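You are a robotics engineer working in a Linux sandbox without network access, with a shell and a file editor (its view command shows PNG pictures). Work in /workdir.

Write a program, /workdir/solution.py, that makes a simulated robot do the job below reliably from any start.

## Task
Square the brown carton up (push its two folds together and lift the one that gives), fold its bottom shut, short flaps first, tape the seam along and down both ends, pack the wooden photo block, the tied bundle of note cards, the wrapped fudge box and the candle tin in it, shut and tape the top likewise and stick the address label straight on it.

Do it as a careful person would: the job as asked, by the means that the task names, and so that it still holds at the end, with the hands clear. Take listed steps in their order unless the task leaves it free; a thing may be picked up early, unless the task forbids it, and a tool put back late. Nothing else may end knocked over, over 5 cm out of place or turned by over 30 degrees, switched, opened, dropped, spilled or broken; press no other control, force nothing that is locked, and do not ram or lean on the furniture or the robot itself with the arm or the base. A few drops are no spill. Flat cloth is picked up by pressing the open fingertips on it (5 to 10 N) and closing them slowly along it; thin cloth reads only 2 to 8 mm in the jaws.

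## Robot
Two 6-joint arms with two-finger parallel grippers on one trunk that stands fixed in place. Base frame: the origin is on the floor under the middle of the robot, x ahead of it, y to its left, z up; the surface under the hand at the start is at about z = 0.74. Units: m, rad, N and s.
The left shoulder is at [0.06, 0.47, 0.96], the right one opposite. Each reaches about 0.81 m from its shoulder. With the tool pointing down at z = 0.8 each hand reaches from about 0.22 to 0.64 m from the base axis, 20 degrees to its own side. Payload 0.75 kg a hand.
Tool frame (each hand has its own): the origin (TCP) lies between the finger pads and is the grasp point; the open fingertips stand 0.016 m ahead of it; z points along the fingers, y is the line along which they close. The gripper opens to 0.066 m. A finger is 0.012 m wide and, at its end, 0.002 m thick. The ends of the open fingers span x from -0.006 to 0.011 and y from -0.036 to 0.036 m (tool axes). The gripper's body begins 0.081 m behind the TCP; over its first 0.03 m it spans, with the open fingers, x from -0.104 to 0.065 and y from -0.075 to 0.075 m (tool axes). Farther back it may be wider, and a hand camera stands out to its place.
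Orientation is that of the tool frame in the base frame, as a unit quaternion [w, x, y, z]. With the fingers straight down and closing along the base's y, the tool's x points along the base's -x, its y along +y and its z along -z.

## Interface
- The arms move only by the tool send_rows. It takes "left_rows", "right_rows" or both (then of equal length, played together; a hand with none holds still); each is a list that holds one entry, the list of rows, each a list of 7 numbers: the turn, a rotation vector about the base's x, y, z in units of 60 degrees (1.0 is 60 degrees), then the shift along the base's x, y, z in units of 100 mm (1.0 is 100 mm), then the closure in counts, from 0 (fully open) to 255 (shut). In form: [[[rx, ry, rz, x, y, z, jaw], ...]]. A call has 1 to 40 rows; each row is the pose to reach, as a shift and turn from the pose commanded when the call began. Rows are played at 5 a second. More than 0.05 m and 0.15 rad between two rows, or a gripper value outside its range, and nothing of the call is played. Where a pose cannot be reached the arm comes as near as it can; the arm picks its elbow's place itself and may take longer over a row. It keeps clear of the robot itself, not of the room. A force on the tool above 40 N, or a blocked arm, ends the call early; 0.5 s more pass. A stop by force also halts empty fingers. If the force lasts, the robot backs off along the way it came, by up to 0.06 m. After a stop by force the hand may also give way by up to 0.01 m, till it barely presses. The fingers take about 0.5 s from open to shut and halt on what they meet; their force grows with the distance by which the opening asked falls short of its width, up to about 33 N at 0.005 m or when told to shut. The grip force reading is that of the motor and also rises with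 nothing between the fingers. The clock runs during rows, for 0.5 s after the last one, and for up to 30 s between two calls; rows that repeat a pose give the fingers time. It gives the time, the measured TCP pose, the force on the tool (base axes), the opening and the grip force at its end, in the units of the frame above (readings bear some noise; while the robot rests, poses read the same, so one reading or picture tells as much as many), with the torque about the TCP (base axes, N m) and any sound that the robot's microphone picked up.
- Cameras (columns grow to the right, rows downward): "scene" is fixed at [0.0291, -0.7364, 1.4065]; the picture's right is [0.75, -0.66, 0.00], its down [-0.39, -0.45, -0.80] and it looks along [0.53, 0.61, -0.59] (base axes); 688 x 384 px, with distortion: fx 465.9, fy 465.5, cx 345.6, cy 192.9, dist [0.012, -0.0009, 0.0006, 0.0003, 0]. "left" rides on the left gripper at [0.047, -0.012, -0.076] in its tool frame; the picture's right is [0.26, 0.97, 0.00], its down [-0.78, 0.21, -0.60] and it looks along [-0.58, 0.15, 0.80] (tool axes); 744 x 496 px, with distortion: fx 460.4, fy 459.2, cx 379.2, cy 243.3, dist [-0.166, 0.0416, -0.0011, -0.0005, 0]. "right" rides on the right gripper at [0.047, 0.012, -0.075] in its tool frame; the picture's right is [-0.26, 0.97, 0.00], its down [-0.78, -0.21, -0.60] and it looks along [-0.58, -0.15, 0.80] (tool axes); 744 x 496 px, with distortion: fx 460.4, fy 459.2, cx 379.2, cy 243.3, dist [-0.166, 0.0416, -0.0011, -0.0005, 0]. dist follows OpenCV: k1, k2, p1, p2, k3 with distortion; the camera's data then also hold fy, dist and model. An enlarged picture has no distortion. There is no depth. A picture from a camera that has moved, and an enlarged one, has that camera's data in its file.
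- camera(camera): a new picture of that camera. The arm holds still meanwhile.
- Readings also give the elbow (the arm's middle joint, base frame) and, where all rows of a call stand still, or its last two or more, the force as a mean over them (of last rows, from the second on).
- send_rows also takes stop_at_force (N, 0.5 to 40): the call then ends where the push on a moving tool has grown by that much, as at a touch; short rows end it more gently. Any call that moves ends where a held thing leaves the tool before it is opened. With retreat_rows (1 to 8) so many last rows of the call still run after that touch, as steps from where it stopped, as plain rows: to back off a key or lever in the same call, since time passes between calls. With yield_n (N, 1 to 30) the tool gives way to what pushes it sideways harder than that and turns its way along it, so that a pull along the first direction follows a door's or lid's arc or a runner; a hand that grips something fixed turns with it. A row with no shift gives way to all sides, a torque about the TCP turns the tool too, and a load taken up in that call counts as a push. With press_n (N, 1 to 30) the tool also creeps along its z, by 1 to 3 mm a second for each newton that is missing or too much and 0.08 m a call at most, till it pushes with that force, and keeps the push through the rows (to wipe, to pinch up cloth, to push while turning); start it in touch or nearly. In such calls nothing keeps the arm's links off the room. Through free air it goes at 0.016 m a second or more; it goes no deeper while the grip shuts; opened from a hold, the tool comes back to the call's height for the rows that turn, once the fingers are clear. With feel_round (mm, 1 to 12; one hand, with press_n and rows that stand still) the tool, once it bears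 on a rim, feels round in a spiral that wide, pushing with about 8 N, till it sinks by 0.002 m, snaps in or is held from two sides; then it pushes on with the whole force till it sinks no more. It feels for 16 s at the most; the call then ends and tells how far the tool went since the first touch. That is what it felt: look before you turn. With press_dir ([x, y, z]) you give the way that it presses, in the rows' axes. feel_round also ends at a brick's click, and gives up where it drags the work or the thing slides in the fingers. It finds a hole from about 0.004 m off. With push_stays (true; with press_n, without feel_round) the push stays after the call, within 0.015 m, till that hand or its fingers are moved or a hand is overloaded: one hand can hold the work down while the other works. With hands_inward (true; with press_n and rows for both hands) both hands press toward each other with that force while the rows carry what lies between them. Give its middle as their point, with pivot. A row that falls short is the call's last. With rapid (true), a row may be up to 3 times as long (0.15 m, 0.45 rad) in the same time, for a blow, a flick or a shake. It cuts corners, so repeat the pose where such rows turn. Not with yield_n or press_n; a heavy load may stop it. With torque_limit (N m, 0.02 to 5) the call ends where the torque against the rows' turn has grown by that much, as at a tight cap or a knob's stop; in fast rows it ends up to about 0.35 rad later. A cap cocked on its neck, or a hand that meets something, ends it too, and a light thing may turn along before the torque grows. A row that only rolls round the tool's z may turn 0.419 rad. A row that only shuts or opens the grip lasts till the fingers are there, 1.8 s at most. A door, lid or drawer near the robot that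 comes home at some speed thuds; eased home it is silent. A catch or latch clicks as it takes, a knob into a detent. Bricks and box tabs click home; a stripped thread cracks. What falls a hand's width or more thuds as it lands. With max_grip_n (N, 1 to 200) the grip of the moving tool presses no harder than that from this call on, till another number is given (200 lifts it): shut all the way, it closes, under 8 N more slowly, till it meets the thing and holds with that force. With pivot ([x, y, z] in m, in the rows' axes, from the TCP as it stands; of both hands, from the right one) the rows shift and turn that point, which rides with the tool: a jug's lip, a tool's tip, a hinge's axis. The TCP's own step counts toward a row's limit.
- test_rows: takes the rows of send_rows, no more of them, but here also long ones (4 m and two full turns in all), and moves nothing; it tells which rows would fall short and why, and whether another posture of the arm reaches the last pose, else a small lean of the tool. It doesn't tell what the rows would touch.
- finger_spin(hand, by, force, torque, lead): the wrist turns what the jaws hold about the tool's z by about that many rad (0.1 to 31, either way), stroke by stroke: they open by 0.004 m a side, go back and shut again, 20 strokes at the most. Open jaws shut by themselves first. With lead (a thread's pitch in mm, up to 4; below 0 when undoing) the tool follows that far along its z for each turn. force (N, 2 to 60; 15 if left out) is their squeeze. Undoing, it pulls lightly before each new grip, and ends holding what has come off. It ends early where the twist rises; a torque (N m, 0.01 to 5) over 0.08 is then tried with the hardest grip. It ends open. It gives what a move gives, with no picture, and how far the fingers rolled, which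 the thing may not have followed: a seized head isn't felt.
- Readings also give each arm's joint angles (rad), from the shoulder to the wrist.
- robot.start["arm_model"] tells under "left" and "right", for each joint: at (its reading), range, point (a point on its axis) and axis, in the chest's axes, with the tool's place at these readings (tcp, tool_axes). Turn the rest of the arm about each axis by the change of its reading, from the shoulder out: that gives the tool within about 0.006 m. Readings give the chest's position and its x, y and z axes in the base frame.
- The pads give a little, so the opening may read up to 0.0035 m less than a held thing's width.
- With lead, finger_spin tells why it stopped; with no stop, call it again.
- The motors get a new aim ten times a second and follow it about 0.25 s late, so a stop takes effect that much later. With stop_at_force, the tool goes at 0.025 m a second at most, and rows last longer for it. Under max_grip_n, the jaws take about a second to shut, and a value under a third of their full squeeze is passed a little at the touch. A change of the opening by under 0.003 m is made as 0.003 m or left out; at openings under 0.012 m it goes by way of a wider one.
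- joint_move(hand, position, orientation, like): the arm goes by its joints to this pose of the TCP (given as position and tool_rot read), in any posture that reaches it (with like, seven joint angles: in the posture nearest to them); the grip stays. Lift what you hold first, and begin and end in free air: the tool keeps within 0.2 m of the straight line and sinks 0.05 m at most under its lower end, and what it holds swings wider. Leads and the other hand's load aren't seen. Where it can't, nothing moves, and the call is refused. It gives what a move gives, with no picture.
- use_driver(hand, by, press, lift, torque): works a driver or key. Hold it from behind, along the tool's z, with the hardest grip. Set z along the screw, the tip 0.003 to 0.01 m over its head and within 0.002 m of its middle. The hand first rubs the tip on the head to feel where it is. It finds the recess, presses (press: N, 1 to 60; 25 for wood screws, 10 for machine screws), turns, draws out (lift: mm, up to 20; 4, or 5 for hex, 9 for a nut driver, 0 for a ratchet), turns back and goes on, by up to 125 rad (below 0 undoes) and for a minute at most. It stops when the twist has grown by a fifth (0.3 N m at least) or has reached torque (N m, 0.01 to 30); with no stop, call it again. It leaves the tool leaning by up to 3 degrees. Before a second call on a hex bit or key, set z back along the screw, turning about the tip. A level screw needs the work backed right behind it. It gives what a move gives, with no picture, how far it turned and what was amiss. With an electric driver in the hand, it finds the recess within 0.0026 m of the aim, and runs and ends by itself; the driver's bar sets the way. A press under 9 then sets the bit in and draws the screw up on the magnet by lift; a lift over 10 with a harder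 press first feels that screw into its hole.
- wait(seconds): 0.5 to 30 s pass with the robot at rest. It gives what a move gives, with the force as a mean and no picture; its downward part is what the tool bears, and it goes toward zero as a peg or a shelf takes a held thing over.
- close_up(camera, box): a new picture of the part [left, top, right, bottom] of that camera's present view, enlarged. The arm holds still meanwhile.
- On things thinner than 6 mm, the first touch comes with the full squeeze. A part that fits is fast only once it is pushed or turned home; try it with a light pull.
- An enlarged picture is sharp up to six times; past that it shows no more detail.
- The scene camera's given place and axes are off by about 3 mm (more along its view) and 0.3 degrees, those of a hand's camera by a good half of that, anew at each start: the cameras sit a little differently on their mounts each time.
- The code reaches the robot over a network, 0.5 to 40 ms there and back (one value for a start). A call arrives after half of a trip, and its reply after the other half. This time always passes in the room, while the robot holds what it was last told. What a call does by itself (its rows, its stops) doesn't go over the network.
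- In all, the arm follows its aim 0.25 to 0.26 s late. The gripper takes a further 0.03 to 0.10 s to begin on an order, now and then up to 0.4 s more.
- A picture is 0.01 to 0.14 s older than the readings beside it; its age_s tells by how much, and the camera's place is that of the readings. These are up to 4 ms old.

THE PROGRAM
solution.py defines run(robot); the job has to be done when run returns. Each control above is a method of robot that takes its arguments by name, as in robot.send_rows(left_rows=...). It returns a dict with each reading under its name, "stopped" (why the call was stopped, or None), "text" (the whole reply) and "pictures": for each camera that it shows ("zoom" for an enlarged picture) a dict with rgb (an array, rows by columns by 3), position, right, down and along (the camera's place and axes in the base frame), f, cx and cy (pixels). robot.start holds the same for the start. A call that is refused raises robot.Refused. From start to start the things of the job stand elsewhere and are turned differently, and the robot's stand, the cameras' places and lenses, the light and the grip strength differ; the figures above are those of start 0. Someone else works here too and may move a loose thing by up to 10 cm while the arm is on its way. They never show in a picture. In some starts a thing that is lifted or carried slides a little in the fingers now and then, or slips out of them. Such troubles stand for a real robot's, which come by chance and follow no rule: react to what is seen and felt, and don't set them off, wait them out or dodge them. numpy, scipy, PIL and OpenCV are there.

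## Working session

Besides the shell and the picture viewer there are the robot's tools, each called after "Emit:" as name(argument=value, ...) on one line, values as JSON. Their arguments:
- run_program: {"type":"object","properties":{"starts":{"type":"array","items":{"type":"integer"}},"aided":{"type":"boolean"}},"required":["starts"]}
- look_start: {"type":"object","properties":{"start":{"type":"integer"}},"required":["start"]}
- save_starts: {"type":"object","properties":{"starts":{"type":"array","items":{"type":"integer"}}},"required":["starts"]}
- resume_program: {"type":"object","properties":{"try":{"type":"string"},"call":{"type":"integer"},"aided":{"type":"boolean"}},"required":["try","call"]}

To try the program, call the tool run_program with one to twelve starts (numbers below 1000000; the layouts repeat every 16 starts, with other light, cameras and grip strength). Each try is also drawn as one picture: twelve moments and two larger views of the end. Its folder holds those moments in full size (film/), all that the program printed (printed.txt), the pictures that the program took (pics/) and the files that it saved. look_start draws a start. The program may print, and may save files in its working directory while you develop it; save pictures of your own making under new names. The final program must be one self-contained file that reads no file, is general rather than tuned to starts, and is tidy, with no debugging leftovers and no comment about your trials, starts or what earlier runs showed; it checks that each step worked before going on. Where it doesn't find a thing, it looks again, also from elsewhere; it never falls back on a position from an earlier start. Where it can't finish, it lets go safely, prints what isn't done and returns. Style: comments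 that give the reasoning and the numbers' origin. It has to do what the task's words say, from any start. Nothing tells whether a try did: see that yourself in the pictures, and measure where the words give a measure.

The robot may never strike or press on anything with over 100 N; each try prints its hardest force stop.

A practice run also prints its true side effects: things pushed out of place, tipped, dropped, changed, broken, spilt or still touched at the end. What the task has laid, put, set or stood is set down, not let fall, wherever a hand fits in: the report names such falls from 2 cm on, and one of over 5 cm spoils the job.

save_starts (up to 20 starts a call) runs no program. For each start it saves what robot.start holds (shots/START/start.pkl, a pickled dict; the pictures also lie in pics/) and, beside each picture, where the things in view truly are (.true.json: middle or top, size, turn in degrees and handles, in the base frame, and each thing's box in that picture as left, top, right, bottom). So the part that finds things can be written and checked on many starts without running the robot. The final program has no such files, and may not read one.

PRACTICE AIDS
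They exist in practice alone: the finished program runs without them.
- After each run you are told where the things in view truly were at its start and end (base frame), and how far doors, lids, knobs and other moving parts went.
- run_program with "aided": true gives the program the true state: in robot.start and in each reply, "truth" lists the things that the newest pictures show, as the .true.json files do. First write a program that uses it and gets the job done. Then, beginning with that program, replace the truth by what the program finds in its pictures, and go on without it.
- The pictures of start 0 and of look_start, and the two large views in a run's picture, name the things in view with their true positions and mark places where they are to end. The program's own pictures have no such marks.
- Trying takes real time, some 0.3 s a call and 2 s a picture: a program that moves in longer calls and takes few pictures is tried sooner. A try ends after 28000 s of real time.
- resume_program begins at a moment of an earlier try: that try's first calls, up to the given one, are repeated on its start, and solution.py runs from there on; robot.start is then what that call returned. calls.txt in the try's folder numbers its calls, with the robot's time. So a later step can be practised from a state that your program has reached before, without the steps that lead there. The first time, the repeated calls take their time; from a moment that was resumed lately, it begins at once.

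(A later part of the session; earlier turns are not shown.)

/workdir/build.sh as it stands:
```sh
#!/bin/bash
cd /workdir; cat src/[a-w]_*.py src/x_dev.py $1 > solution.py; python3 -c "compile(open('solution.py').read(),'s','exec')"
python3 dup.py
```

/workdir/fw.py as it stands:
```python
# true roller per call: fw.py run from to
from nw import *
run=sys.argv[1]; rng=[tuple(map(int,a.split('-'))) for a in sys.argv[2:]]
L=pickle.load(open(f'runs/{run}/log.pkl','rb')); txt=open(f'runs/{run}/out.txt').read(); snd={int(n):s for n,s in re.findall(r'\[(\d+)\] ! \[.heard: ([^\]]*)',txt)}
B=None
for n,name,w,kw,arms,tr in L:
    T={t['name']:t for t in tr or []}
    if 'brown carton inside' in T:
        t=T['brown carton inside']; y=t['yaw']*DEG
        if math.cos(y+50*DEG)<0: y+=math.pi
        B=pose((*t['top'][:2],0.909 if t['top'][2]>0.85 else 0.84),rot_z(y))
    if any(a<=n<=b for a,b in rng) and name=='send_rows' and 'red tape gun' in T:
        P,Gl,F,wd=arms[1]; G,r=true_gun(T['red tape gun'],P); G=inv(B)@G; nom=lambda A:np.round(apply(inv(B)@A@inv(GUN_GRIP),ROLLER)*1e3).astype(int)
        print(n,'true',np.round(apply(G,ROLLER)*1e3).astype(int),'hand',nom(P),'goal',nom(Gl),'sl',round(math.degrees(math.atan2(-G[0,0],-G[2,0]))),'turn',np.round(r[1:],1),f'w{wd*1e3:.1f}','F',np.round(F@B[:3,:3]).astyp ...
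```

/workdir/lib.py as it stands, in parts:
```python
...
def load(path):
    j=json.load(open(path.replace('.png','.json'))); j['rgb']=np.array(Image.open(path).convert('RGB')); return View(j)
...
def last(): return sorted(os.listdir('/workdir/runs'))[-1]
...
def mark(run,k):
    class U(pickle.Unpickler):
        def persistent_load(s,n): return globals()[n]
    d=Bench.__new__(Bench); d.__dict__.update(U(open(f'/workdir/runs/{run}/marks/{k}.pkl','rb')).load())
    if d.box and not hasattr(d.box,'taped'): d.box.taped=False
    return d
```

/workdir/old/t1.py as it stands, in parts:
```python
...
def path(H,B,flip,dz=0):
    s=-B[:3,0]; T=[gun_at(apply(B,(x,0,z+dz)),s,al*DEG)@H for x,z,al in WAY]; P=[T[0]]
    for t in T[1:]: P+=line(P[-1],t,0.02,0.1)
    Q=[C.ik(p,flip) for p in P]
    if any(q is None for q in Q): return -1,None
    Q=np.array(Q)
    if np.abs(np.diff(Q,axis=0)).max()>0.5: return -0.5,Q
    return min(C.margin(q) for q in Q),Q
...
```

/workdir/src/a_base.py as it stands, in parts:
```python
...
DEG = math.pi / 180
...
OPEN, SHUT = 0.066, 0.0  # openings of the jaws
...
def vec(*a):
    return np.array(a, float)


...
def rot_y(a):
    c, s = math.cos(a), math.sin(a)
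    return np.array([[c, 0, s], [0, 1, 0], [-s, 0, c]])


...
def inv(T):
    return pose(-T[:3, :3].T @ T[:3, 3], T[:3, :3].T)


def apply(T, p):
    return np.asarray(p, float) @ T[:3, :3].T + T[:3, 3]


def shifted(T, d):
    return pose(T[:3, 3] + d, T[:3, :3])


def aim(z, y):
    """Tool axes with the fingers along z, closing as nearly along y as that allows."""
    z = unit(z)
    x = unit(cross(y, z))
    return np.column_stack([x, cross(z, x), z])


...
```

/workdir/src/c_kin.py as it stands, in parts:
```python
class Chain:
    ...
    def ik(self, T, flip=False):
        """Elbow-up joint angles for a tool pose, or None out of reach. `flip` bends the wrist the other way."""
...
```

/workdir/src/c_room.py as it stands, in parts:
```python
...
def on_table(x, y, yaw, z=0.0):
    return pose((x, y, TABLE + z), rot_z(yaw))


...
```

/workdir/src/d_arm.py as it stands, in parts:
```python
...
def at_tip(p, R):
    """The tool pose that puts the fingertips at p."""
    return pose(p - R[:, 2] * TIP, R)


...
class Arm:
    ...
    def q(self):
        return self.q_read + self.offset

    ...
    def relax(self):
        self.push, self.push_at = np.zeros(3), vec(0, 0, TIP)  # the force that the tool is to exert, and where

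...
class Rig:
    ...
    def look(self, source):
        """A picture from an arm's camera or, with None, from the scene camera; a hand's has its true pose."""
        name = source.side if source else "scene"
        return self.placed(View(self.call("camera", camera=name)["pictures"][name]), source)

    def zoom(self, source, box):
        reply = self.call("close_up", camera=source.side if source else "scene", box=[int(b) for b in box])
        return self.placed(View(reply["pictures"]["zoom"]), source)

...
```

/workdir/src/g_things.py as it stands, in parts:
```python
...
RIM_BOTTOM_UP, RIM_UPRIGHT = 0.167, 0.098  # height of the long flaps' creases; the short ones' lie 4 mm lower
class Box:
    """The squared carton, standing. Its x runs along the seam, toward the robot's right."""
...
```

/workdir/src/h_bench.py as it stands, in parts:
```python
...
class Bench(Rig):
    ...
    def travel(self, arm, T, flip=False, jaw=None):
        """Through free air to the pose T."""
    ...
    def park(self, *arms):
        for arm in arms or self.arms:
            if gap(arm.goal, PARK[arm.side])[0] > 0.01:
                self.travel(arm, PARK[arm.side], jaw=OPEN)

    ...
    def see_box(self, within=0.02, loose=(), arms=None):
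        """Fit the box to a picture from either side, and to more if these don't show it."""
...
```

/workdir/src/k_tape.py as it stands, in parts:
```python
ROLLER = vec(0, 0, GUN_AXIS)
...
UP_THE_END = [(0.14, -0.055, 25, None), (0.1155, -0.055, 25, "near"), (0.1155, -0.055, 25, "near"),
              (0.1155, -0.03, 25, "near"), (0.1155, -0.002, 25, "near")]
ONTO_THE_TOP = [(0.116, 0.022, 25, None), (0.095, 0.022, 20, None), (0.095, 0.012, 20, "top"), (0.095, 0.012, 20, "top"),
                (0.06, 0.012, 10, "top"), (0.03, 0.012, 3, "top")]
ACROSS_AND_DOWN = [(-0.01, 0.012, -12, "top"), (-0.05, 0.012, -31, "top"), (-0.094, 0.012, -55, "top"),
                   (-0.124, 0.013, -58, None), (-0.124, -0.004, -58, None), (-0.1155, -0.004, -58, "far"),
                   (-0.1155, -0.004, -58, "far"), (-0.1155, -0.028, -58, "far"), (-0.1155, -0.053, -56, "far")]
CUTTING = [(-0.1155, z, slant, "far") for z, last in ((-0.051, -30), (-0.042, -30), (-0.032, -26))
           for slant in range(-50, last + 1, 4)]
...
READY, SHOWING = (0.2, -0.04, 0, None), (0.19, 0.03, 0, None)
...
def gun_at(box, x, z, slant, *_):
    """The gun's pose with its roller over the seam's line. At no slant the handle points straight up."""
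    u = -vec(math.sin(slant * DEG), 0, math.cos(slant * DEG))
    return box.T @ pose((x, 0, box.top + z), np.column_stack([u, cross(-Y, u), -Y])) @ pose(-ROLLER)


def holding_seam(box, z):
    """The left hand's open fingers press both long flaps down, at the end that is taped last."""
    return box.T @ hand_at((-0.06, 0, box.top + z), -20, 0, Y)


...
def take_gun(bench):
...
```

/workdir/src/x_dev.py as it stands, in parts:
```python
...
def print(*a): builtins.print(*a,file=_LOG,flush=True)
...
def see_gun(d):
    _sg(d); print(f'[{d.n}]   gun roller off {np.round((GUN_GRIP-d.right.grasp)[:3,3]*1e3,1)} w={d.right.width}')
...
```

```bash
cd /workdir; export OMP_NUM_THREADS=1 OPENBLAS_NUM_THREADS=1; cat dry.py | head -70; python3 - <<'E'
from lib import *
d=mark('090_start37',7); R=d.right; print('limits',R.chain.low,R.chain.high,'hand',R.chain.hand)
for t in(0,20,35,50):
  GG=at_tip(vec(-0.185,0.031,0.012),rot_y(-t*DEG)@aim(-Z,-Y))
  for rim in(RIM_BOTTOM_UP,RIM_UPRIGHT):
    box=Box(d.box.place,rim)
    print('t',t,'rim',rim,np.round(GG[:3,2],2))
    for st in [READY,UP_THE_END[1],ONTO_THE_TOP[2],ACROSS_AND_DOWN[0],ACROSS_AND_DOWN[2],ACROSS_AND_DOWN[-1],CUTTING[5]]:
        T=gun_at(box,*st)@GG; print('  ',st[:3],*[np.round(R.chain.ik(T,f),2) for f in(True,)])
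E
```

```text
# kinematic dry run over the stored layouts
from lib import *
import traceback,builtins
db=pickle.load(open('/workdir/db.pkl','rb'))
def where():
    f=sys._getframe(); names=[]
    while f:
        if '/src/' in f.f_code.co_filename and f.f_code.co_filename[-11:] not in('rc/d_arm.py',): names.append(f'{f.f_code.co_name}:{f.f_lineno}')
        f=f.f_back
    return '<'.join([n for n in names if not n.startswith(('attempt','<'))][:3])
class Dry(Bench):
    verbose=False; calls=0; rows=0; pics=0; moves=0
    def call(s,name,**kw): s.calls+=1; s.heard='snap rip'; return {}
    def picture(s,arm,subject): s.pics+=1; return None
    def settle(s,*a,**k): pass
    def feel(s,arm,way,most=0): s.shift(arm,Z*(TABLE-min(apply(arm.goal,finger_skin(arm.jaw))[:,2])))
    def jump(s,arm,q): arm.flip=q[4]<0; arm.command(arm.chain.fk(q)); arm.q_read=arm.q_goal-arm.offset
    def hold(s,*a): s.moves+=1; Bench.hold(s,*a)
    def recover(s,why): print('   RETRY',why); Bench.recover(s,why)
    def play(s,paths,jaws=None,pushes=None,**kw):
        n=max(len(p) for p in paths.values()); s.calls+=1; s.rows+=n; worst={}; s.heard='snap rip'
        def note(k,v,lim,x=''):
            if v<lim and v<worst.get(k,(9,))[0]: worst[k]=(v,x)
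        for a,j in (jaws or {}).items():
            if a.thing is None:
                a.width=j
                if j==SHUT and 'max_grip_n' in kw:
                    ys=np.arange(-a.jaw/2,a.jaw/2,0.0005); P=apply(a.goal,np.c_[0*ys,ys,0*ys+0.008]); inside=np.min([q.distance(P) for q in s.solids(s.wares+[s.box])+(put(s.gun.parts,s.gun.T) if s.gun.place is not None else [])],axis=0)<0
                    a.width=inside.sum()*0.0005
            a.jaw=j
        for i in range(n):
            for a,p in paths.items():
                q0=a.q_goal; a.command(p[min(i,len(p)-1)]); q=a.q_goal; a.q_read=q-a.offset
                note(a.side+' jump',-np.abs(q-q0).max(),-0.4,np.round(q,2)); note(a.side+' ease',a.ease(a.goal,a.flip),0.04,np.round(q,2))
            for a in paths:
                P=a.skin(a.q,round(a.width,3)); w=where()
                note(a.side+' other arm',clearance(P,s.other(a).solids),0.008); note(a.side+' trunk',clearance(P,TRUNK),0.02); note(a.side+' backdrop',clearance(P,s.backdrop),0.008)
                if a.thing is not s.gun: note(a.side+' table',P[:,2].min()-TABLE,-0.004)
                if 'take_gun' not in w and 'return_gun' not in w: note(a.side+' gun',clearance(P,s.solids([s.gun])),0.008)
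                if 'take_label' not in w: note(a.side+' feeder',clearance(P,s.solids([s.label])),0.006)
                for t in s.wares:
                    if t.place is not None and np.linalg.norm(t.place[:2]-a.tip[:2])>0.02: note(a.side+' '+t.name,clearance(P,t.solids),0.003)
                if s.box and 'shove' not in w and 'turn_over' not in w:
                    Q=apply(a.goal,np.r_[HAND_SKIN,finger_skin(round(a.width,3),0.03)]); note(a.side+' box',clearance(Q,s.box.solids[:4] if 'flaps' in w or 'tape_seam' in w else s.box.solids),0.003)
        for k,(v,x) in worst.items():
            if (k,where()) not in s.said: s.said.add((k,where())); print(f'   {k} {v:.3f} {x} @{where()}')
import lib; lib.check_tape=lambda b:None
class _Fit:
    def __init__(s,pics,model,guess,*a): s.p=np.zeros(len(guess)); s.support=1
lib.Fit=_Fit
_pr=lib.plan_raising
def _pr2(b,box):
    r=_pr(b,box)
    if box is b.box: print('   raising',r)
    return r
lib.plan_raising=_pr2
Thing.check=lambda s,*a,**k:True; Box.find=lambda s,*a,**k:True
def make(n,seed=None):
    b=Dry(FakeRobot(pickle.load(open(f'/workdir/shots/{n}/start.pkl','rb')))); L=db[n]; b.said=set(); rng=np.random.default_rng(n if seed is None else seed)
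    for a in b.arms:
        a.offset=rng.normal(0,1,6)*ARM_SPREAD[:6]; a.rest(); a.command(PARK[a.side]); a.q_read=a.q_goal-a.offset
    for t in b.wares+[b.flat,b.gun,b.label]:
        t.place=L[t.name].copy()
        if seed is not None: t.place+=rng.normal(0,1,3)*(0.003,0.003,0.02)
    b.wares[3].place[2]=0
    import lib
    vals=[L['front'],L['edge'],L['back']]; lib.straight_edge=lambda *a:(vals.pop(0),1); find_things(b,None,None)
    return b
def draw(b,title):
    im=np.full((220,400,3),255,np.uint8); S=340; px=lambda p:(int((0.43-p[1])*S),int((0.8-p[0])*S))
limits [-3.0543 -1.8151  0.0349 -3.0543 -1.8326 -3.0543] [3.0543 1.2217 3.1067 3.0543 2.1991 3.0543] hand 0.1997502941174305
t 0 rim 0.167 [ 0.  0. -1.]
   (0.2, -0.04, 0) [ 0.26  0.12  2.17 -0.63 -0.82  0.46]
   (0.1155, -0.055, 25) [ 0.29  0.23  2.22 -0.53 -0.95  0.76]
   (0.095, 0.012, 20) [ 0.39  0.01  2.19 -0.51 -0.69  0.76]
   (-0.01, 0.012, -12) [ 1.07 -0.03  2.13  0.64 -0.64 -0.75]
   (-0.094, 0.012, -55) [ 1.54  0.42  1.71  1.13 -0.96 -1.84]
   (-0.1155, -0.053, -56) [ 1.58  0.59  1.66  1.08 -1.05 -1.73]
   (-0.1155, -0.051, -30) [ 1.47  0.36  1.87  0.99 -0.96 -1.24]
t 0 rim 0.098 [ 0.  0. -1.]
   (0.2, -0.04, 0) [ 0.26  0.3   2.22 -0.53 -1.02  0.3 ]
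   (0.1155, -0.055, 25) [ 0.29  0.44  2.23 -0.47 -1.14  0.64]
   (0.095, 0.012, 20) [ 0.39  0.18  2.27 -0.41 -0.91  0.61]
   (-0.01, 0.012, -12) [ 1.07  0.12  2.23  0.5  -0.84 -0.56]
   (-0.094, 0.012, -55) [ 1.54  0.55  1.75  1.03 -1.05 -1.65]
   (-0.1155, -0.053, -56) [ 1.58  0.75  1.66  1.01 -1.12 -1.58]
   (-0.1155, -0.051, -30) [ 1.47  0.52  1.9   0.9  -1.07 -1.06]
t 20 rim 0.167 [ 0.34  0.   -0.94]
   (0.2, -0.04, 0) [ 0.28  0.01  2.01 -1.4  -0.41  1.23]
   (0.1155, -0.055, 25) [ 0.22  0.13  2.06 -1.25 -0.64  1.41]
   (0.095, 0.012, 20) [ 0.33 -0.05  1.99 -1.57 -0.47  1.76]
   (-0.01, 0.012, -12) [ 1.1  -0.07  1.92  1.78 -0.45 -1.85]
   (-0.094, 0.012, -55) [ 1.61  0.52  1.37  1.65 -1.15 -2.29]
   (-0.1155, -0.053, -56) [ 1.64  0.68  1.34  1.6  -1.18 -2.17]
   (-0.1155, -0.051, -30) [ 1.51  0.35  1.64  1.64 -0.92 -1.81]
t 20 rim 0.098 [ 0.34  0.   -0.94]
   (0.2, -0.04, 0) [ 0.28  0.14  2.12 -0.96 -0.5   0.74]
   (0.1155, -0.055, 25) [ 0.22  0.29  2.12 -1.   -0.74  1.09]
   (0.095, 0.012, 20) [ 0.33  0.06  2.11 -1.14 -0.53  1.28]
   (-0.01, 0.012, -12) [ 1.1   0.02  2.06  1.3  -0.46 -1.32]
   (-0.094, 0.012, -55) [ 1.61  0.62  1.45  1.57 -1.14 -2.1 ]
   (-0.1155, -0.053, -56) [ 1.64  0.8   1.36  1.54 -1.18 -2.01]
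   (-0.1155, -0.051, -30) [ 1.51  0.47  1.72  1.49 -0.92 -1.57]
t 35 rim 0.167 [ 0.57  0.   -0.82]
   (0.2, -0.04, 0) [ 0.31  0.03  1.82 -2.4  -0.49  2.23]
   (0.1155, -0.055, 25) [ 0.2   0.15  1.86 -1.91 -0.7   2.04]
   (0.095, 0.012, 20) [ 0.31  0.01  1.76 -2.24 -0.69  2.41]
   (-0.01, 0.012, -12) [ 1.1  -0.01  1.68  2.42 -0.7  -2.48]
   (-0.094, 0.012, -55) [ 1.62  0.68  0.99  1.89 -1.4  -2.57]
   (-0.1155, -0.053, -56) [ 1.65  0.83  0.96  1.87 -1.4  -2.46]
   (-0.1155, -0.051, -30) [ 1.51  0.42  1.38  2.04 -1.08 -2.19]
t 35 rim 0.098 [ 0.57  0.   -0.82]
   (0.2, -0.04, 0) [ 0.31  0.11  1.95 -2.   -0.36  1.79]
   (0.1155, -0.055, 25) [ 0.2   0.27  1.95 -1.65 -0.66  1.71]
   (0.095, 0.012, 20) [ 0.31  0.08  1.92 -1.98 -0.57  2.08]
   (-0.01, 0.012, -12) [ 1.1   0.04  1.86  2.19 -0.55 -2.2 ]
   (-0.094, 0.012, -55) [ 1.62  0.74  1.12  1.86 -1.35 -2.39]
   (-0.1155, -0.053, -56) [ 1.65  0.92  1.02  1.84 -1.36 -2.31]
   (-0.1155, -0.051, -30) [ 1.51  0.5   1.5   1.94 -1.   -1.99]
t 50 rim 0.167 [ 0.77  0.   -0.64]
   (0.2, -0.04, 0) [ 0.35  0.11  1.56 -2.83 -0.82  2.64]
   (0.1155, -0.055, 25) [ 0.21  0.24  1.6  -2.33 -0.95  2.43]
   (0.095, 0.012, 20) [ 0.32  0.13  1.48 -2.53 -1.03  2.69]
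   (-0.01, 0.012, -12) [ 1.09  0.12  1.39  2.69 -1.06 -2.73]Traceback (most recent call last):
  File "<stdin>", line 9, in <module>
    return _wrapfunc(a, 'round', decimals=decimals, out=out)
    return _wrapit(obj, method, *args, **kwds)
    result = getattr(arr, method)(*args, **kwds)
TypeError: unsupported operand type(s) for *: 'NoneType' and 'float'
```

```bash
cd /workdir; cat > ex/e53.py <<'E'
RESUME=[('090_start37',7)]
GUN_GRIP = at_tip(vec(-0.179, 0.031, 0.011), rot_y(-12*DEG)@aim(-Z, -Y))
def main(d,L,R):
    box=d.box; d.park(L); take_gun(d); d.see_box(arms=[L]); see_gun(d)
    print('grip force',d.last.get('right_grip_force'))
    d.travel(L, holding_seam(box, 0.07), jaw=OPEN); L.push=-14*Z; d.go(L, holding_seam(box, 0.002), step=0.006)
    R.push_at=apply(inv(R.grasp),ROLLER); Bx=box.T[:3,0]
    def go(x,z,sl,push):
        R.push=-push*Bx; d.go(R,gun_at(box,x,z,sl)@R.grasp,step=0.008); return 'rip' in d.heard
    sl=15
    for depth in (0,0.006,0.012,0.018):
        go(0.14,-0.05,sl,0); go(0.1155-depth,-0.05,sl,6); F1=R.force@Bx; w1=R.width
        r=go(0.1155-depth,-0.015,sl,6)
        print(d.n,'depth',depth,'rip',r,'F',round(F1,1),round(R.force@Bx,1),'w',w1,R.width,d.last.get('right_grip_force'))
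        go(0.14,-0.015,sl,0)
E
./build.sh ex/e53.py; sed -i 's/^run=sys.argv\[1\]; rng/if os.environ.get("GG"): exec(os.environ["GG"]); import nw; nw.GUN_GRIP=GUN_GRIP\nrun=sys.argv[1]; rng/' fw.py
```

```text
(no output)
```

Emit:
resume_program(try="090_start37", call=217, aided=true)

```text
start 37: the program ran to its end; ended at 658 s after 44 calls; force stops 0; side effects: parcel back bottom is still touched; parcel front bottom is still touched; parcel gun is still touched; picture: runs/094_start37/film.png
truly, at the start (base frame, m): brown carton middle [0.439, -0.12, 0.742], turned -111.0 degrees; wooden photo block middle [0.341, 0.11, 0.752], turned -27.0 degrees; brown carton inside top [0.4, -0.105, 0.813], turned -111.0 degrees; tied bundle of note cards middle [0.469, 0.076, 0.75], turned -93.0 degrees; wrapped fudge box middle [0.357, 0.246, 0.757], turned -118.0 degrees; candle tin middle [0.545, 0.282, 0.757], turned 92.0 degrees; address label middle [0.57, 0.135, 0.815], turned -103.0 degrees; brown carton front bottom flap middle [0.361, -0.09, 0.742], turned to 0.0 degrees (shut 90.0, open 0.0); brown carton left bottom flap middle [0.375, -0.063, 0.748], turned to 0.0 degrees (shut 90.0, open 0.0); brown carton back bottom flap middle [0.31, -0.22, 0.751], turned to 0.0 degrees (shut 90.0, open 0.0); brown carton left wall middle [0.45, -0.092, 0.748], turned to 2.0 degrees (shut 90.0, open 0.0); brown carton back wall middle [0.388, -0.25, 0.751], turned to 178.0 degrees (shut 90.0, open 0.0); brown carton left top flap middle [0.524, -0.121, 0.748], turned to 0.0 degrees (shut 90.0, open 0.0); brown carton front top flap middle [0.517, -0.151, 0.742], turned to 0.0 degrees (shut 90.0, open 0.0); brown carton back top flap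 middle [0.466, -0.281, 0.751], turned to 0.0 degrees (shut 90.0, open 0.0); label feeder middle [0.595, 0.129, 0.777], turned -103.0 degrees
truly, at the end (base frame, m): wooden photo block middle [0.424, 0.314, 0.752], turned 91.0 degrees; tied bundle of note cards middle [0.291, 0.313, 0.75], turned 91.0 degrees; wrapped fudge box middle [0.357, 0.246, 0.757], turned -118.0 degrees; candle tin middle [0.545, 0.282, 0.757], turned 92.0 degrees; address label middle [0.57, 0.135, 0.815], turned -103.0 degrees; brown carton left bottom flap middle [0.326, -0.033, 0.903], turned to 90.0 degrees (shut 90.0, open 0.0); brown carton left wall middle [0.303, -0.007, 0.859], turned to 89.6 degrees (shut 90.0, open 0.0); brown carton back bottom flap middle [0.397, -0.06, 0.907], turned to 90.3 degrees (shut 90.0, open 0.0); brown carton front bottom flap middle [0.342, -0.107, 0.907], turned to 90.3 degrees (shut 90.0, open 0.0); red tape gun middle [0.507, -0.256, 0.998], turned 104.0 degrees; brown carton back wall middle [0.424, -0.036, 0.859], turned to 90.4 degrees (shut 90.0, open 0.0); brown carton right bottom flap middle [0.413, -0.133, 0.903], turned to 90.0 degrees (shut 90.0, open 0.0); brown carton left top flap middle [0.303, -0.007, 0.779], turned to 0.0 degrees (shut 90.0, open 0.0); brown carton back top flap middle [0.424, -0.036, 0.775], turned to 0.3 degrees (shut 90.0, open 0.0); brown carton right wall middle [0.437, -0.16, 0.859], turned to 89.6 degrees (shut 90.0, open 0.0); carton leaflet middle [0.731, -0.176, 0.873], turned -90.0 degrees
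truly, parts that move: brown carton front bottom flap turns from 90 (shut) to 0 (open) degrees: 0 at the start, 0 to 90.3 on the way, 90.3 at the end; brown carton left bottom flap turns from 90 (shut) to 0 (open) degrees: 0 at the start, 0 to 90 on the way, 90 at the end; brown carton back bottom flap turns from 90 (shut) to 0 (open) degrees: 0 at the start, 0 to 90.3 on the way, 90.3 at the end; brown carton left wall turns from 90 (shut) to 0 (open) degrees: 2 at the start, 2 to 89.6 on the way, 89.6 at the end; brown carton back wall turns from 90 (shut) to 0 (open) degrees: 178 at the start, 90.4 to 178 on the way, 90.4 at the end; brown carton left top flap turns from 90 (shut) to 0 (open) degrees: 0 at the start, 0 to 0 on the way, 0 at the end; brown carton front top flap turns from 90 (shut) to 0 (open) degrees: 0 at the start, 0 to 0.4 on the way, 0.4 at the end; brown carton back top flap turns from 90 (shut) to 0 (open) degrees: 0 at the start, 0 to 1.3 on the way, 0.3 at the end
```

```bash
cd /workdir; export OMP_NUM_THREADS=1 OPENBLAS_NUM_THREADS=1; cat runs/094_start37/out.txt | cut -c1-200; GG="$(grep ^GUN_GRIP ex/e53.py)" python3 fw.py 094_start37 226-280
```

```text
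[221]   saw tape gun [ 0.62  -0.532  2.612] sup 0.91 col 2.60 err [-6.6 -7.8] -1.4 @confirm<take_gun<main
[228]   right holds tape gun w=0.0231
[236]   saw box [ 0.37  -0.082] [-49.  90.  87.  90.  53.  53.] sup 0.91 err [ 1.  -1.2] -0.4 | bb=52 fb=52 lb=88 lw=90 rb=88 @find<see_box<main
[242]   gun roller off [  3.9  -1.2 -12.8] w=0.0218
grip force 20.1
248 depth 0 rip False F 5.8 3.9 w 0.0231 0.0231 22.6
252 depth 0.006 rip False F 6.3 2.9 w 0.0235 0.0235 22.9
256 depth 0.012 rip False F 6.6 4.1 w 0.0241 0.0241 22.7
260 depth 0.018 rip False F 6.8 4.2 w 0.0241 0.0245 23.0
END
226 true [ 502  -96 -124] hand [ 505 -106  -64] goal [ 504 -106  -63] sl -94 turn [-2.7  1.2] w65.6 F [ 1  1 -4] box [369 -81] 
227 true [ 503  -96 -124] hand [ 504 -108 -130] goal [ 504 -106 -133] sl -94 turn [-2.4  1.4] w65.3 F [-2 -1 10] box [369 -81] 
228 true [ 503  -93 -125] hand [ 504 -107 -130] goal [ 504 -106 -133] sl -92 turn [-1.3  2.2] w23.1 F [-2 -2 10] box [369 -81] 
229 true [ 490  -79 -124] hand [ 488  -90 -128] goal [ 484  -89 -133] sl -92 turn [-0.8  0.8] w22.8 F [ 3  3 -2] box [369 -81] 
230 true [ 267 -146 -154] hand [ 276 -152 -148] goal [ 278 -153 -149] sl 26 turn [-1.5  0.8] w21.8 F [ 1  5 -4] box [369 -81] 
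231 true [201  12 -56] hand [201  -2 -45] goal [202  -1 -40] sl 1 turn [ 5.  -0.2] w21.8 F [-2 -5 -4] box [369 -81] 
232 true [204  15 -54] hand [202  -1 -43] goal [202  -1 -40] sl 0 turn [5.3 0.2] w21.8 F [-2 -4 -4] box [369 -81] 
233 true [203  14 -54] hand [202   0 -43] goal [202  -1 -40] sl 0 turn [ 4.7 -0.1] w21.8 F [-3 -2 -3] box [369 -81] 
235 true [203  14 -54] hand [202   0 -43] goal [202  -1 -40] sl 1 turn [ 4.8 -0.2] w21.8 F [-1 -2 -5] box [369 -81] 
237 true [192  13  15] hand [190  -1  26] goal [192  -1  30] sl 0 turn [4.9 0.2] w21.8 F [ 0  0 -7] box [369 -81] 
238 true [192  13  16] hand [191  -1  27] goal [192  -1  30] sl 0 turn [ 4.8 -0.1] w21.8 F [ 1  0 -6] box [369 -81] 
240 true [191  13  17] hand [190   0  28] goal [192  -1  30] sl 1 turn [ 4.6 -0.2] w21.8 F [ 1  1 -7] box [369 -81] 
242 true [206  -2 -50] hand [204 -16 -39] goal [203 -14 -36] sl 0 turn [5.  0.3] w21.8 F [ 0  0 -2] box [369 -81] 
243 true [203  -2 -52] hand [202 -17 -41] goal [203 -14 -36] sl 0 turn [ 5. -0.] w21.8 F [ 0 -1 -2] box [369 -81] 
244 true [203  -2 -53] hand [202 -17 -41] goal [203 -14 -36] sl 1 turn [ 4.9 -0.1] w21.8 F [ 0  0 -3] box [369 -81] 
245 true [202  -3 -53] hand [202 -18 -42] goal [203 -14 -36] sl 1 turn [ 5.1 -0. ] w21.8 F [ 0  0 -2] box [369 -81] 
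246 true [139   0 -59] hand [142 -14 -49] goal [144 -14 -47] sl 16 turn [ 4.9 -0.3] w21.8 F [-1  0 -2] box [369 -81] 
247 true [121   0 -65] hand [106 -14 -47] goal [119 -14 -47] sl 12 turn [5.  5.4] w23.1 F [ 6  5 -5] box [369 -81] 
248 true [120   0 -34] hand [103 -15 -14] goal [119 -14 -12] sl 11 turn [5.2 6.2] w23.1 F [ 4  1 -9] box [369 -81] 
249 true [143   2 -29] hand [143 -15 -16] goal [144 -14 -12] sl 15 turn [5.8 0.6] w21.8 F [-3 -4 -4] box [369 -81] 
250 true [146   2 -63] hand [145 -14 -49] goal [144 -14 -47] sl 14 turn [5.7 1. ] w21.8 F [ 0  1 -2] box [369 -81] 
251 true [121   2 -70] hand [102 -15 -48] goal [113 -14 -47] sl 10 turn [6.1 7. ] w23.5 F [ 6  5 -6] box [369 -81] 
252 true [121   3 -38] hand [100 -14 -15] goal [113 -14 -12] sl 9 turn [6.1 7.7] w23.5 F [ 3  0 -9] box [369 -81] 
253 true [143   4 -31] hand [144 -15 -15] goal [144 -14 -12] sl 14 turn [6.3 0.7] w21.8 F [-3 -5 -5] box [369 -81] 
254 true [144   3 -65] hand [145 -15 -49] goal [144 -14 -47] sl 14 turn [6.3 0.5] w21.8 F [ 0  0 -2] box [369 -81] 
255 true [122   5 -75] hand [ 95 -15 -48] goal [107 -14 -47] sl 8 turn [7.  9.4] w24.1 F [ 7  5 -6] box [369 -81] 
256 true [121   5 -43] hand [ 93 -14 -14] goal [107 -14 -12] sl 7 turn [ 6.7 10.2] w24.1 F [  4   1 -10] box [369 -81] 
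257 true [144   4 -36] hand [144 -15 -15] goal [144 -14 -12] sl 14 turn [6.7 1.3] w21.8 F [-3 -5 -5] box [369 -81] 
258 true [144   4 -69] hand [145 -15 -49] goal [144 -14 -47] sl 14 turn [6.7 1.1] w21.8 F [ 1  2 -2] box [369 -81] 
259 true [122   5 -80] hand [ 91 -16 -47] goal [101 -13 -47] sl 6 turn [ 7.2 10.8] w24.1 F [ 7  4 -5] box [369 -81] 
260 true [120   6 -49] hand [ 88 -16 -15] goal [101 -13 -12] sl 6 turn [ 7.5 11.4] w24.5 F [ 4  0 -8] box [369 -81] 
261 true [141   7 -39] hand [142 -15 -16] goal [144 -14 -12] sl 14 turn [7.5 1.3] w21.8 F [-2 -5 -4] box [369 -81] 
```

```bash
cd /workdir; export OMP_NUM_THREADS=1 OPENBLAS_NUM_THREADS=1; grep -nE "rip|snap|holds tape|mark 7|mark 13|RETRY|FAILED" runs/082_start37/out.txt | cut -c1-150; cat > nf.py <<'E'
# near wall force and width per call around the first rip
from lib import *
import re
for run in sys.argv[1:]:
    if not os.path.exists(f'runs/{run}/log.pkl'): continue
    L=pickle.load(open(f'runs/{run}/log.pkl','rb')); txt=open(f'runs/{run}/out.txt').read(); rips={int(n) for n in re.findall(r'\[(\d+)\] ! \[.heard[^\n]*rip',txt)}
    saw=[(int(n),np.array(p.split(),float),float(y)) for n,p,y in re.findall(r'\[(\d+)\]\s+saw box \[([^\]]*)\] \[\s*(-?[\d.]+)',txt)]
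    k=0; out=''; last_take=False
    for n,name,w,kw,arms,tr in L:
        if w.startswith('move_gun'): last_take=True; k=0
        if w.startswith('roll_tape') and last_take:
            k+=1; s=[q for q in saw if q[0]<n][-1]; B=on_table(*s[1],s[2]*DEG); P,G,F,wd=arms[1]; r=apply(inv(B)@P@inv(GUN_GRIP),ROLLER)*1e3
            if 2<=k<=6: out+=f" | {r[0]:.0f},{r[1]:.0f},{r[2]:.0f} F{F@B[:3,0]:.0f} w{wd*1e3:.1f}{' RIP' if n in rips else ''}"
            if k==6: print(run[:3],run[9:],n,out); out=''; last_take=False
E
python3 nf.py $(cd runs; ls -d 082_start*) 090_start3{6,8,9}
```

```text
24:[121] RETRY: the flat carton keeps moving
39:== mark 7 call 215 t 545
41:[226]   right holds tape gun w=0.0231
43:[241] ! ['heard: rip'] @ roll_tape<lay_tape
44:[274] ! ['heard: snap'] @ roll_tape<lay_tape
57:[380] RETRY: the long flaps don't stay open
58:[385] RETRY: the left arm can't reach [ 0.475 -0.008  0.86 ]
59:[388] FAILED Failed("the left arm can't reach [ 0.475 -0.008  0.86 ]") ['open_up:2253', 'attempt:1410', 'spread_long_flaps:1887', 'turn_flaps:1858'
082 32 234  | 110,-2,113 F8 w22.3 | 107,-1,113 F8 w22.5 | 101,-2,136 F5 w23.1 RIP | 97,-2,163 F5 w23.4 | 115,-1,187 F-0 w21.6
082 32 651  | 109,-0,45 F8 w22.4 RIP | 105,-0,44 F8 w22.7 | 98,-2,65 F7 w23.2 RIP | 94,-2,93 F8 w23.7 | 116,-1,118 F-0 w21.7
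082 33 271  | 109,-2,112 F9 w22.3 | 107,-2,112 F8 w22.7 | 102,-2,134 F6 w23.0 RIP | 99,-2,162 F6 w23.4 | 116,-0,186 F-0 w22.0
082 33 666  | 109,-2,44 F8 w22.3 RIP | 106,-2,43 F8 w22.7 | 101,-2,65 F7 w23.0 | 96,-4,92 F7 w23.4 RIP | 116,-1,116 F0 w21.6
082 37 242  | 105,-2,113 F7 w23.1 | 97,-2,113 F7 w23.8 | 88,-2,136 F4 w24.8 | 85,-1,165 F4 w25.2 RIP | 114,-1,186 F-1 w21.8
082 41 247  | 112,-2,112 F7 w22.6 | 110,-2,112 F7 w22.7 | 105,-3,135 F5 w23.1 RIP | 102,-3,162 F5 w23.3 | 114,-2,186 F-1 w21.7
082 41 636  | 109,-4,43 F8 w22.7 RIP | 107,-3,44 F7 w23.0 | 101,-4,65 F7 w23.5 | 97,-4,92 F8 w23.9 RIP | 115,-2,118 F-1 w21.7
082 42 273  | 109,-2,111 F7 w22.7 | 105,-2,112 F7 w23.0 | 101,-2,135 F6 w23.4 RIP | 95,-3,163 F6 w24.0 | 115,-2,187 F0 w21.8
082 42 672  | 106,-3,43 F7 w23.0 RIP | 101,-2,43 F8 w23.4 | 95,-3,65 F7 w24.0 | 88,-4,92 F8 w24.6 RIP | 116,-2,117 F-1 w21.8
082 44 271  | 107,-3,114 F8 w23.1 | 101,-2,113 F8 w23.8 | 94,-2,136 F6 w24.5 | 89,-3,164 F5 w24.8 | 115,-2,186 F-1 w22.1
082 44 347  | 105,-1,114 F7 w23.5 | 97,-1,113 F7 w23.8 | 90,-4,134 F6 w24.8 | 88,-2,164 F5 w24.8 RIP | 115,-2,188 F0 w22.4
090 36 264  | 109,-9,113 F7 w22.6 | 103,-10,113 F8 w23.0 | 97,-11,136 F4 w23.8 RIP | 96,-11,165 F4 w23.8 | 120,-9,187 F0 w21.8
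090 36 339  | 111,-3,114 F9 w22.6 | 104,-4,115 F8 w23.4 | 98,-4,136 F5 w23.8 | 97,-3,165 F5 w24.2 RIP | 120,-2,188 F0 w21.8
090 36 424  | 110,-5,111 F8 w22.6 | 104,-5,111 F8 w23.4 | 96,-6,135 F6 w24.2 | 96,-5,163 F5 w24.2 RIP | 118,-5,186 F-0 w21.8
090 36 839  | 108,-4,44 F7 w22.6 RIP | 101,-4,45 F6 w23.4 | 95,-4,66 F6 w23.8 | 93,-4,95 F5 w24.2 RIP | 120,-1,118 F-1 w21.8
090 38 287  | 113,-9,114 F7 w22.4 | 108,-10,115 F8 w22.8 | 101,-10,137 F5 w23.6 RIP | 96,-11,164 F6 w23.8 | 119,-10,189 F-0 w21.8
090 38 738  | 112,-4,44 F6 w22.6 RIP | 105,-5,44 F7 w23.2 | 99,-4,67 F6 w23.6 | 92,-4,94 F7 w24.4 RIP | 118,-3,118 F-1 w21.8
090 39 264  | 116,-5,113 F9 w22.0 | 112,-6,112 F9 w22.5 | 106,-7,136 F5 w23.0 RIP | 102,-7,162 F6 w23.2 | 122,-5,186 F0 w21.7
090 39 358  | 116,-5,112 F8 w22.2 | 113,-5,112 F8 w22.5 | 108,-7,134 F4 w23.0 RIP | 104,-6,161 F6 w23.2 | 120,-5,186 F-1 w22.0
090 39 453  | 115,-2,108 F9 w22.5 | 111,-2,109 F9 w22.7 | 107,-3,132 F4 w23.0 | 104,-2,159 F6 w23.2 RIP | 119,-2,183 F-0 w22.0
090 39 876  | 115,-5,41 F8 w22.0 RIP | 111,-5,41 F8 w22.2 | 105,-6,62 F7 w23.0 RIP | 102,-8,90 F7 w23.2 | 120,-5,115 F-1 w22.0
```

```bash
cd /workdir; cat > ex/e54.py <<'E'
RESUME=[('090_start37',7)]
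def main(d,L,R):
    box=d.box; d.park(L); take_gun(d); d.see_box(arms=[L]); see_gun(d)
    d.travel(L, holding_seam(box, 0.07), jaw=OPEN); L.push=-14*Z; d.go(L, holding_seam(box, 0.002), step=0.006)
    R.push_at=apply(inv(R.grasp),ROLLER); Bx=box.T[:3,0]
    def go(x,z,sl,push,step=0.008,y=0):
        R.push=-push*Bx; d.go(R,shifted(gun_at(box,x,z,sl),y*box.T[:3,1])@R.grasp,step=step); return 'rip' in d.heard
    for z,sl,step,y in ((-0.025,20,0.008,0),(-0.005,20,0.008,0),(-0.03,20,0.04,0),(-0.03,2,0.008,0),(-0.03,20,0.008,-0.008),(-0.03,20,0.008,0.008),(-0.03,55,0.008,0)):
        go(0.14,z,sl,0,y=y); r1=go(0.1115,z,sl,6,step,y=y); F1=R.force@Bx; w1=R.width
        r=go(0.1115,z+0.02,sl,6,y=y)
        print(d.n,'z',z,'sl',sl,'step',step,'y',y,'rip',r1,r,'F',round(F1,1),round(R.force@Bx,1),'w',w1,R.width)
        go(0.14,z+0.02,sl,0,y=y)
        if r or r1: break
    R.relax(); d.go(R,gun_at(box,*READY)@R.grasp); d.look(L); d.zoom(None,(250,130,420,260))
E
./build.sh ex/e54.py
```

```text
(no output)
```

Emit:
resume_program(try="090_start37", call=217, aided=true)

```text
start 37: the program ran to its end; ended at 674 s after 59 calls; force stops 0; side effects: parcel back bottom is still touched; parcel front bottom is still touched; parcel gun is still touched; picture: runs/095_start37/film.png
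truly, at the start (base frame, m): brown carton middle [0.439, -0.12, 0.742], turned -111.0 degrees; wooden photo block middle [0.341, 0.11, 0.752], turned -27.0 degrees; brown carton inside top [0.4, -0.105, 0.813], turned -111.0 degrees; tied bundle of note cards middle [0.469, 0.076, 0.75], turned -93.0 degrees; wrapped fudge box middle [0.357, 0.246, 0.757], turned -118.0 degrees; candle tin middle [0.545, 0.282, 0.757], turned 92.0 degrees; address label middle [0.57, 0.135, 0.815], turned -103.0 degrees; brown carton front bottom flap middle [0.361, -0.09, 0.742], turned to 0.0 degrees (shut 90.0, open 0.0); brown carton left bottom flap middle [0.375, -0.063, 0.748], turned to 0.0 degrees (shut 90.0, open 0.0); brown carton back bottom flap middle [0.31, -0.22, 0.751], turned to 0.0 degrees (shut 90.0, open 0.0); brown carton left wall middle [0.45, -0.092, 0.748], turned to 2.0 degrees (shut 90.0, open 0.0); brown carton back wall middle [0.388, -0.25, 0.751], turned to 178.0 degrees (shut 90.0, open 0.0); brown carton left top flap middle [0.524, -0.121, 0.748], turned to 0.0 degrees (shut 90.0, open 0.0); brown carton front top flap middle [0.517, -0.151, 0.742], turned to 0.0 degrees (shut 90.0, open 0.0); brown carton back top flap middle [0.466, -0.281, 0.751], turned to 0.0 degrees (shut 90.0, open 0.0); label feeder middle [0.595, 0.129, 0.777], turned -103.0 degrees
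truly, at the end (base frame, m): brown carton middle [0.316, -0.13, 0.859], turned -49.0 degrees; wooden photo block middle [0.424, 0.314, 0.752], turned 91.0 degrees; brown carton inside top [0.37, -0.083, 0.901], turned -49.0 degrees; tied bundle of note cards middle [0.291, 0.313, 0.75], turned 91.0 degrees; wrapped fudge box middle [0.357, 0.246, 0.757], turned -118.0 degrees; candle tin middle [0.545, 0.282, 0.757], turned 92.0 degrees; address label middle [0.57, 0.135, 0.815], turned -103.0 degrees; brown carton left bottom flap middle [0.326, -0.033, 0.903], turned to 90.0 degrees (shut 90.0, open 0.0); brown carton left wall middle [0.303, -0.006, 0.859], turned to 89.8 degrees (shut 90.0, open 0.0); brown carton front bottom flap middle [0.343, -0.106, 0.907], turned to 90.3 degrees (shut 90.0, open 0.0); brown carton back bottom flap middle [0.397, -0.059, 0.907], turned to 90.3 degrees (shut 90.0, open 0.0); red tape gun middle [0.55, -0.259, 0.977], turned -141.0 degrees; brown carton back wall middle [0.424, -0.035, 0.859], turned to 90.2 degrees (shut 90.0, open 0.0); brown carton right bottom flap middle [0.414, -0.132, 0.903], turned to 90.0 degrees (shut 90.0, open 0.0); brown carton left top flap middle [0.303, -0.006, 0.779], turned to 0.0 degrees (shut 90.0, open 0.0); brown carton back top flap middle [0.424, -0.036, 0.775], turned to 0.7 degrees (shut 90.0, open 0.0)
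truly, parts that move: brown carton front bottom flap turns from 90 (shut) to 0 (open) degrees: 0 at the start, 0 to 90.3 on the way, 90.3 at the end; brown carton left bottom flap turns from 90 (shut) to 0 (open) degrees: 0 at the start, 0 to 90 on the way, 90 at the end; brown carton back bottom flap turns from 90 (shut) to 0 (open) degrees: 0 at the start, 0 to 90.3 on the way, 90.3 at the end; brown carton left wall turns from 90 (shut) to 0 (open) degrees: 2 at the start, 2 to 89.8 on the way, 89.8 at the end; brown carton back wall turns from 90 (shut) to 0 (open) degrees: 178 at the start, 90.2 to 178 on the way, 90.2 at the end; brown carton left top flap turns from 90 (shut) to 0 (open) degrees: 0 at the start, 0 to 0 on the way, 0 at the end; brown carton front top flap turns from 90 (shut) to 0 (open) degrees: 0 at the start, 0 to 0.4 on the way, 0.4 at the end; brown carton back top flap turns from 90 (shut) to 0 (open) degrees: 0 at the start, 0 to 1.3 on the way, 0.7 at the end
```

```bash
cd /workdir; export OMP_NUM_THREADS=1 OPENBLAS_NUM_THREADS=1; cat runs/095_start37/out.txt | cut -c1-200; python3 fw.py 095_start37 245-280 | awk 'NR%4==3||NR%4==0'
```

```text
[221]   saw tape gun [ 0.62  -0.532  2.499] sup 0.94 col 2.60 err [-6.  -7.9] -1.5 @confirm<take_gun<main
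[228]   right holds tape gun w=0.0224
[236]   saw box [ 0.37  -0.082] [-49.  90.  87.  90.  53.  53.] sup 0.92 err [ 1.1 -0.9] -0.4 | bb=52 fb=52 lb=88 lw=90 rb=88 @find<see_box<main
[242]   gun roller off [-0.9 -3.7  5.5] w=0.0218
248 z -0.025 sl 20 step 0.008 y 0 rip False False F 6.1 3.7 w 0.0231 0.0235
252 z -0.005 sl 20 step 0.008 y 0 rip False False F 5.6 3.6 w 0.0231 0.0235
256 z -0.03 sl 20 step 0.04 y 0 rip False False F 5.4 3.5 w 0.0231 0.0235
260 z -0.03 sl 2 step 0.008 y 0 rip False False F 5.7 2.5 w 0.0231 0.0231
264 z -0.03 sl 20 step 0.008 y -0.008 rip False False F 5.3 3.0 w 0.0235 0.0235
268 z -0.03 sl 20 step 0.008 y 0.008 rip False False F 5.6 2.8 w 0.0235 0.0238
[271] ! ['heard: rip'] @ main
272 z -0.03 sl 55 step 0.008 y 0 rip True False F 7.5 4.7 w 0.0252 0.0258
[273] ! ['heard: snap'] @ main
END
247 true [120  -1 -46] hand [103   4 -29] goal [116   5 -27] sl 16 turn [-8.2  6.1] w23.1 F [ 6  6 -6] box [369 -81] 
248 true [120   0 -29] hand [100   2 -10] goal [116   5  -7] sl 14 turn [-7.4  7.4] w23.5 F [ 4  0 -8] box [369 -81] 
251 true [121   1 -29] hand [104   4 -10] goal [116   5  -7] sl 15 turn [-7.8  6.7] w23.1 F [ 6  6 -6] box [369 -81] 
252 true [120   0 -12] hand [100   3  11] goal [116   5  13] sl 14 turn [-7.5  7.6] w23.5 F [ 4  1 -9] box [369 -81] 
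255 true [118   0 -58] hand [103   3 -35] goal [116   5 -32] sl 15 turn [-7.8  6.6] w23.1 F [ 5  5 -6] box [369 -81] 
256 true [121   0 -39] hand [100   3 -14] goal [116   5 -12] sl 14 turn [-7.9  8.1] w23.5 F [ 3  0 -9] box [369 -81] 
259 true [121   2 -53] hand [101   3 -33] goal [117   5 -31] sl -2 turn [-7.1  6.1] w23.1 F [ 6  6 -6] box [369 -81] 
260 true [122   1 -36] hand [ 98   3 -16] goal [117   5 -11] sl -3 turn [-7.1  6.9] w23.1 F [ 3  0 -8] box [369 -81] 
263 true [120  -7 -62] hand [102  -4 -33] goal [116  -3 -32] sl 14 turn [-7.8  7.5] w23.5 F [ 5  5 -6] box [369 -81] 
264 true [121  -8 -45] hand [100  -6 -15] goal [116  -3 -12] sl 14 turn [-7.6  8.5] w23.5 F [ 3 -1 -8] box [369 -81] 
267 true [120   9 -66] hand [102  11 -34] goal [116  13 -32] sl 14 turn [-7.2  7.7] w23.5 F [ 6  5 -6] box [369 -81] 
268 true [121   8 -50] hand [ 99  11 -16] goal [116  13 -12] sl 13 turn [-7.6  9.1] w23.8 F [ 3  0 -8] box [369 -81] 
271 true [119  -1 -95] hand [109   4 -36] goal [114   5 -34] sl 41 turn [-8.2 14.2] w25.2 F [ 7  4 -9] box [369 -81] rip'
272 true [119  -2 -84] hand [105   2 -20] goal [114   5 -14] sl 39 turn [-7.9 16.3] w25.8 F [ 5  2 -8] box [369 -81] 
```

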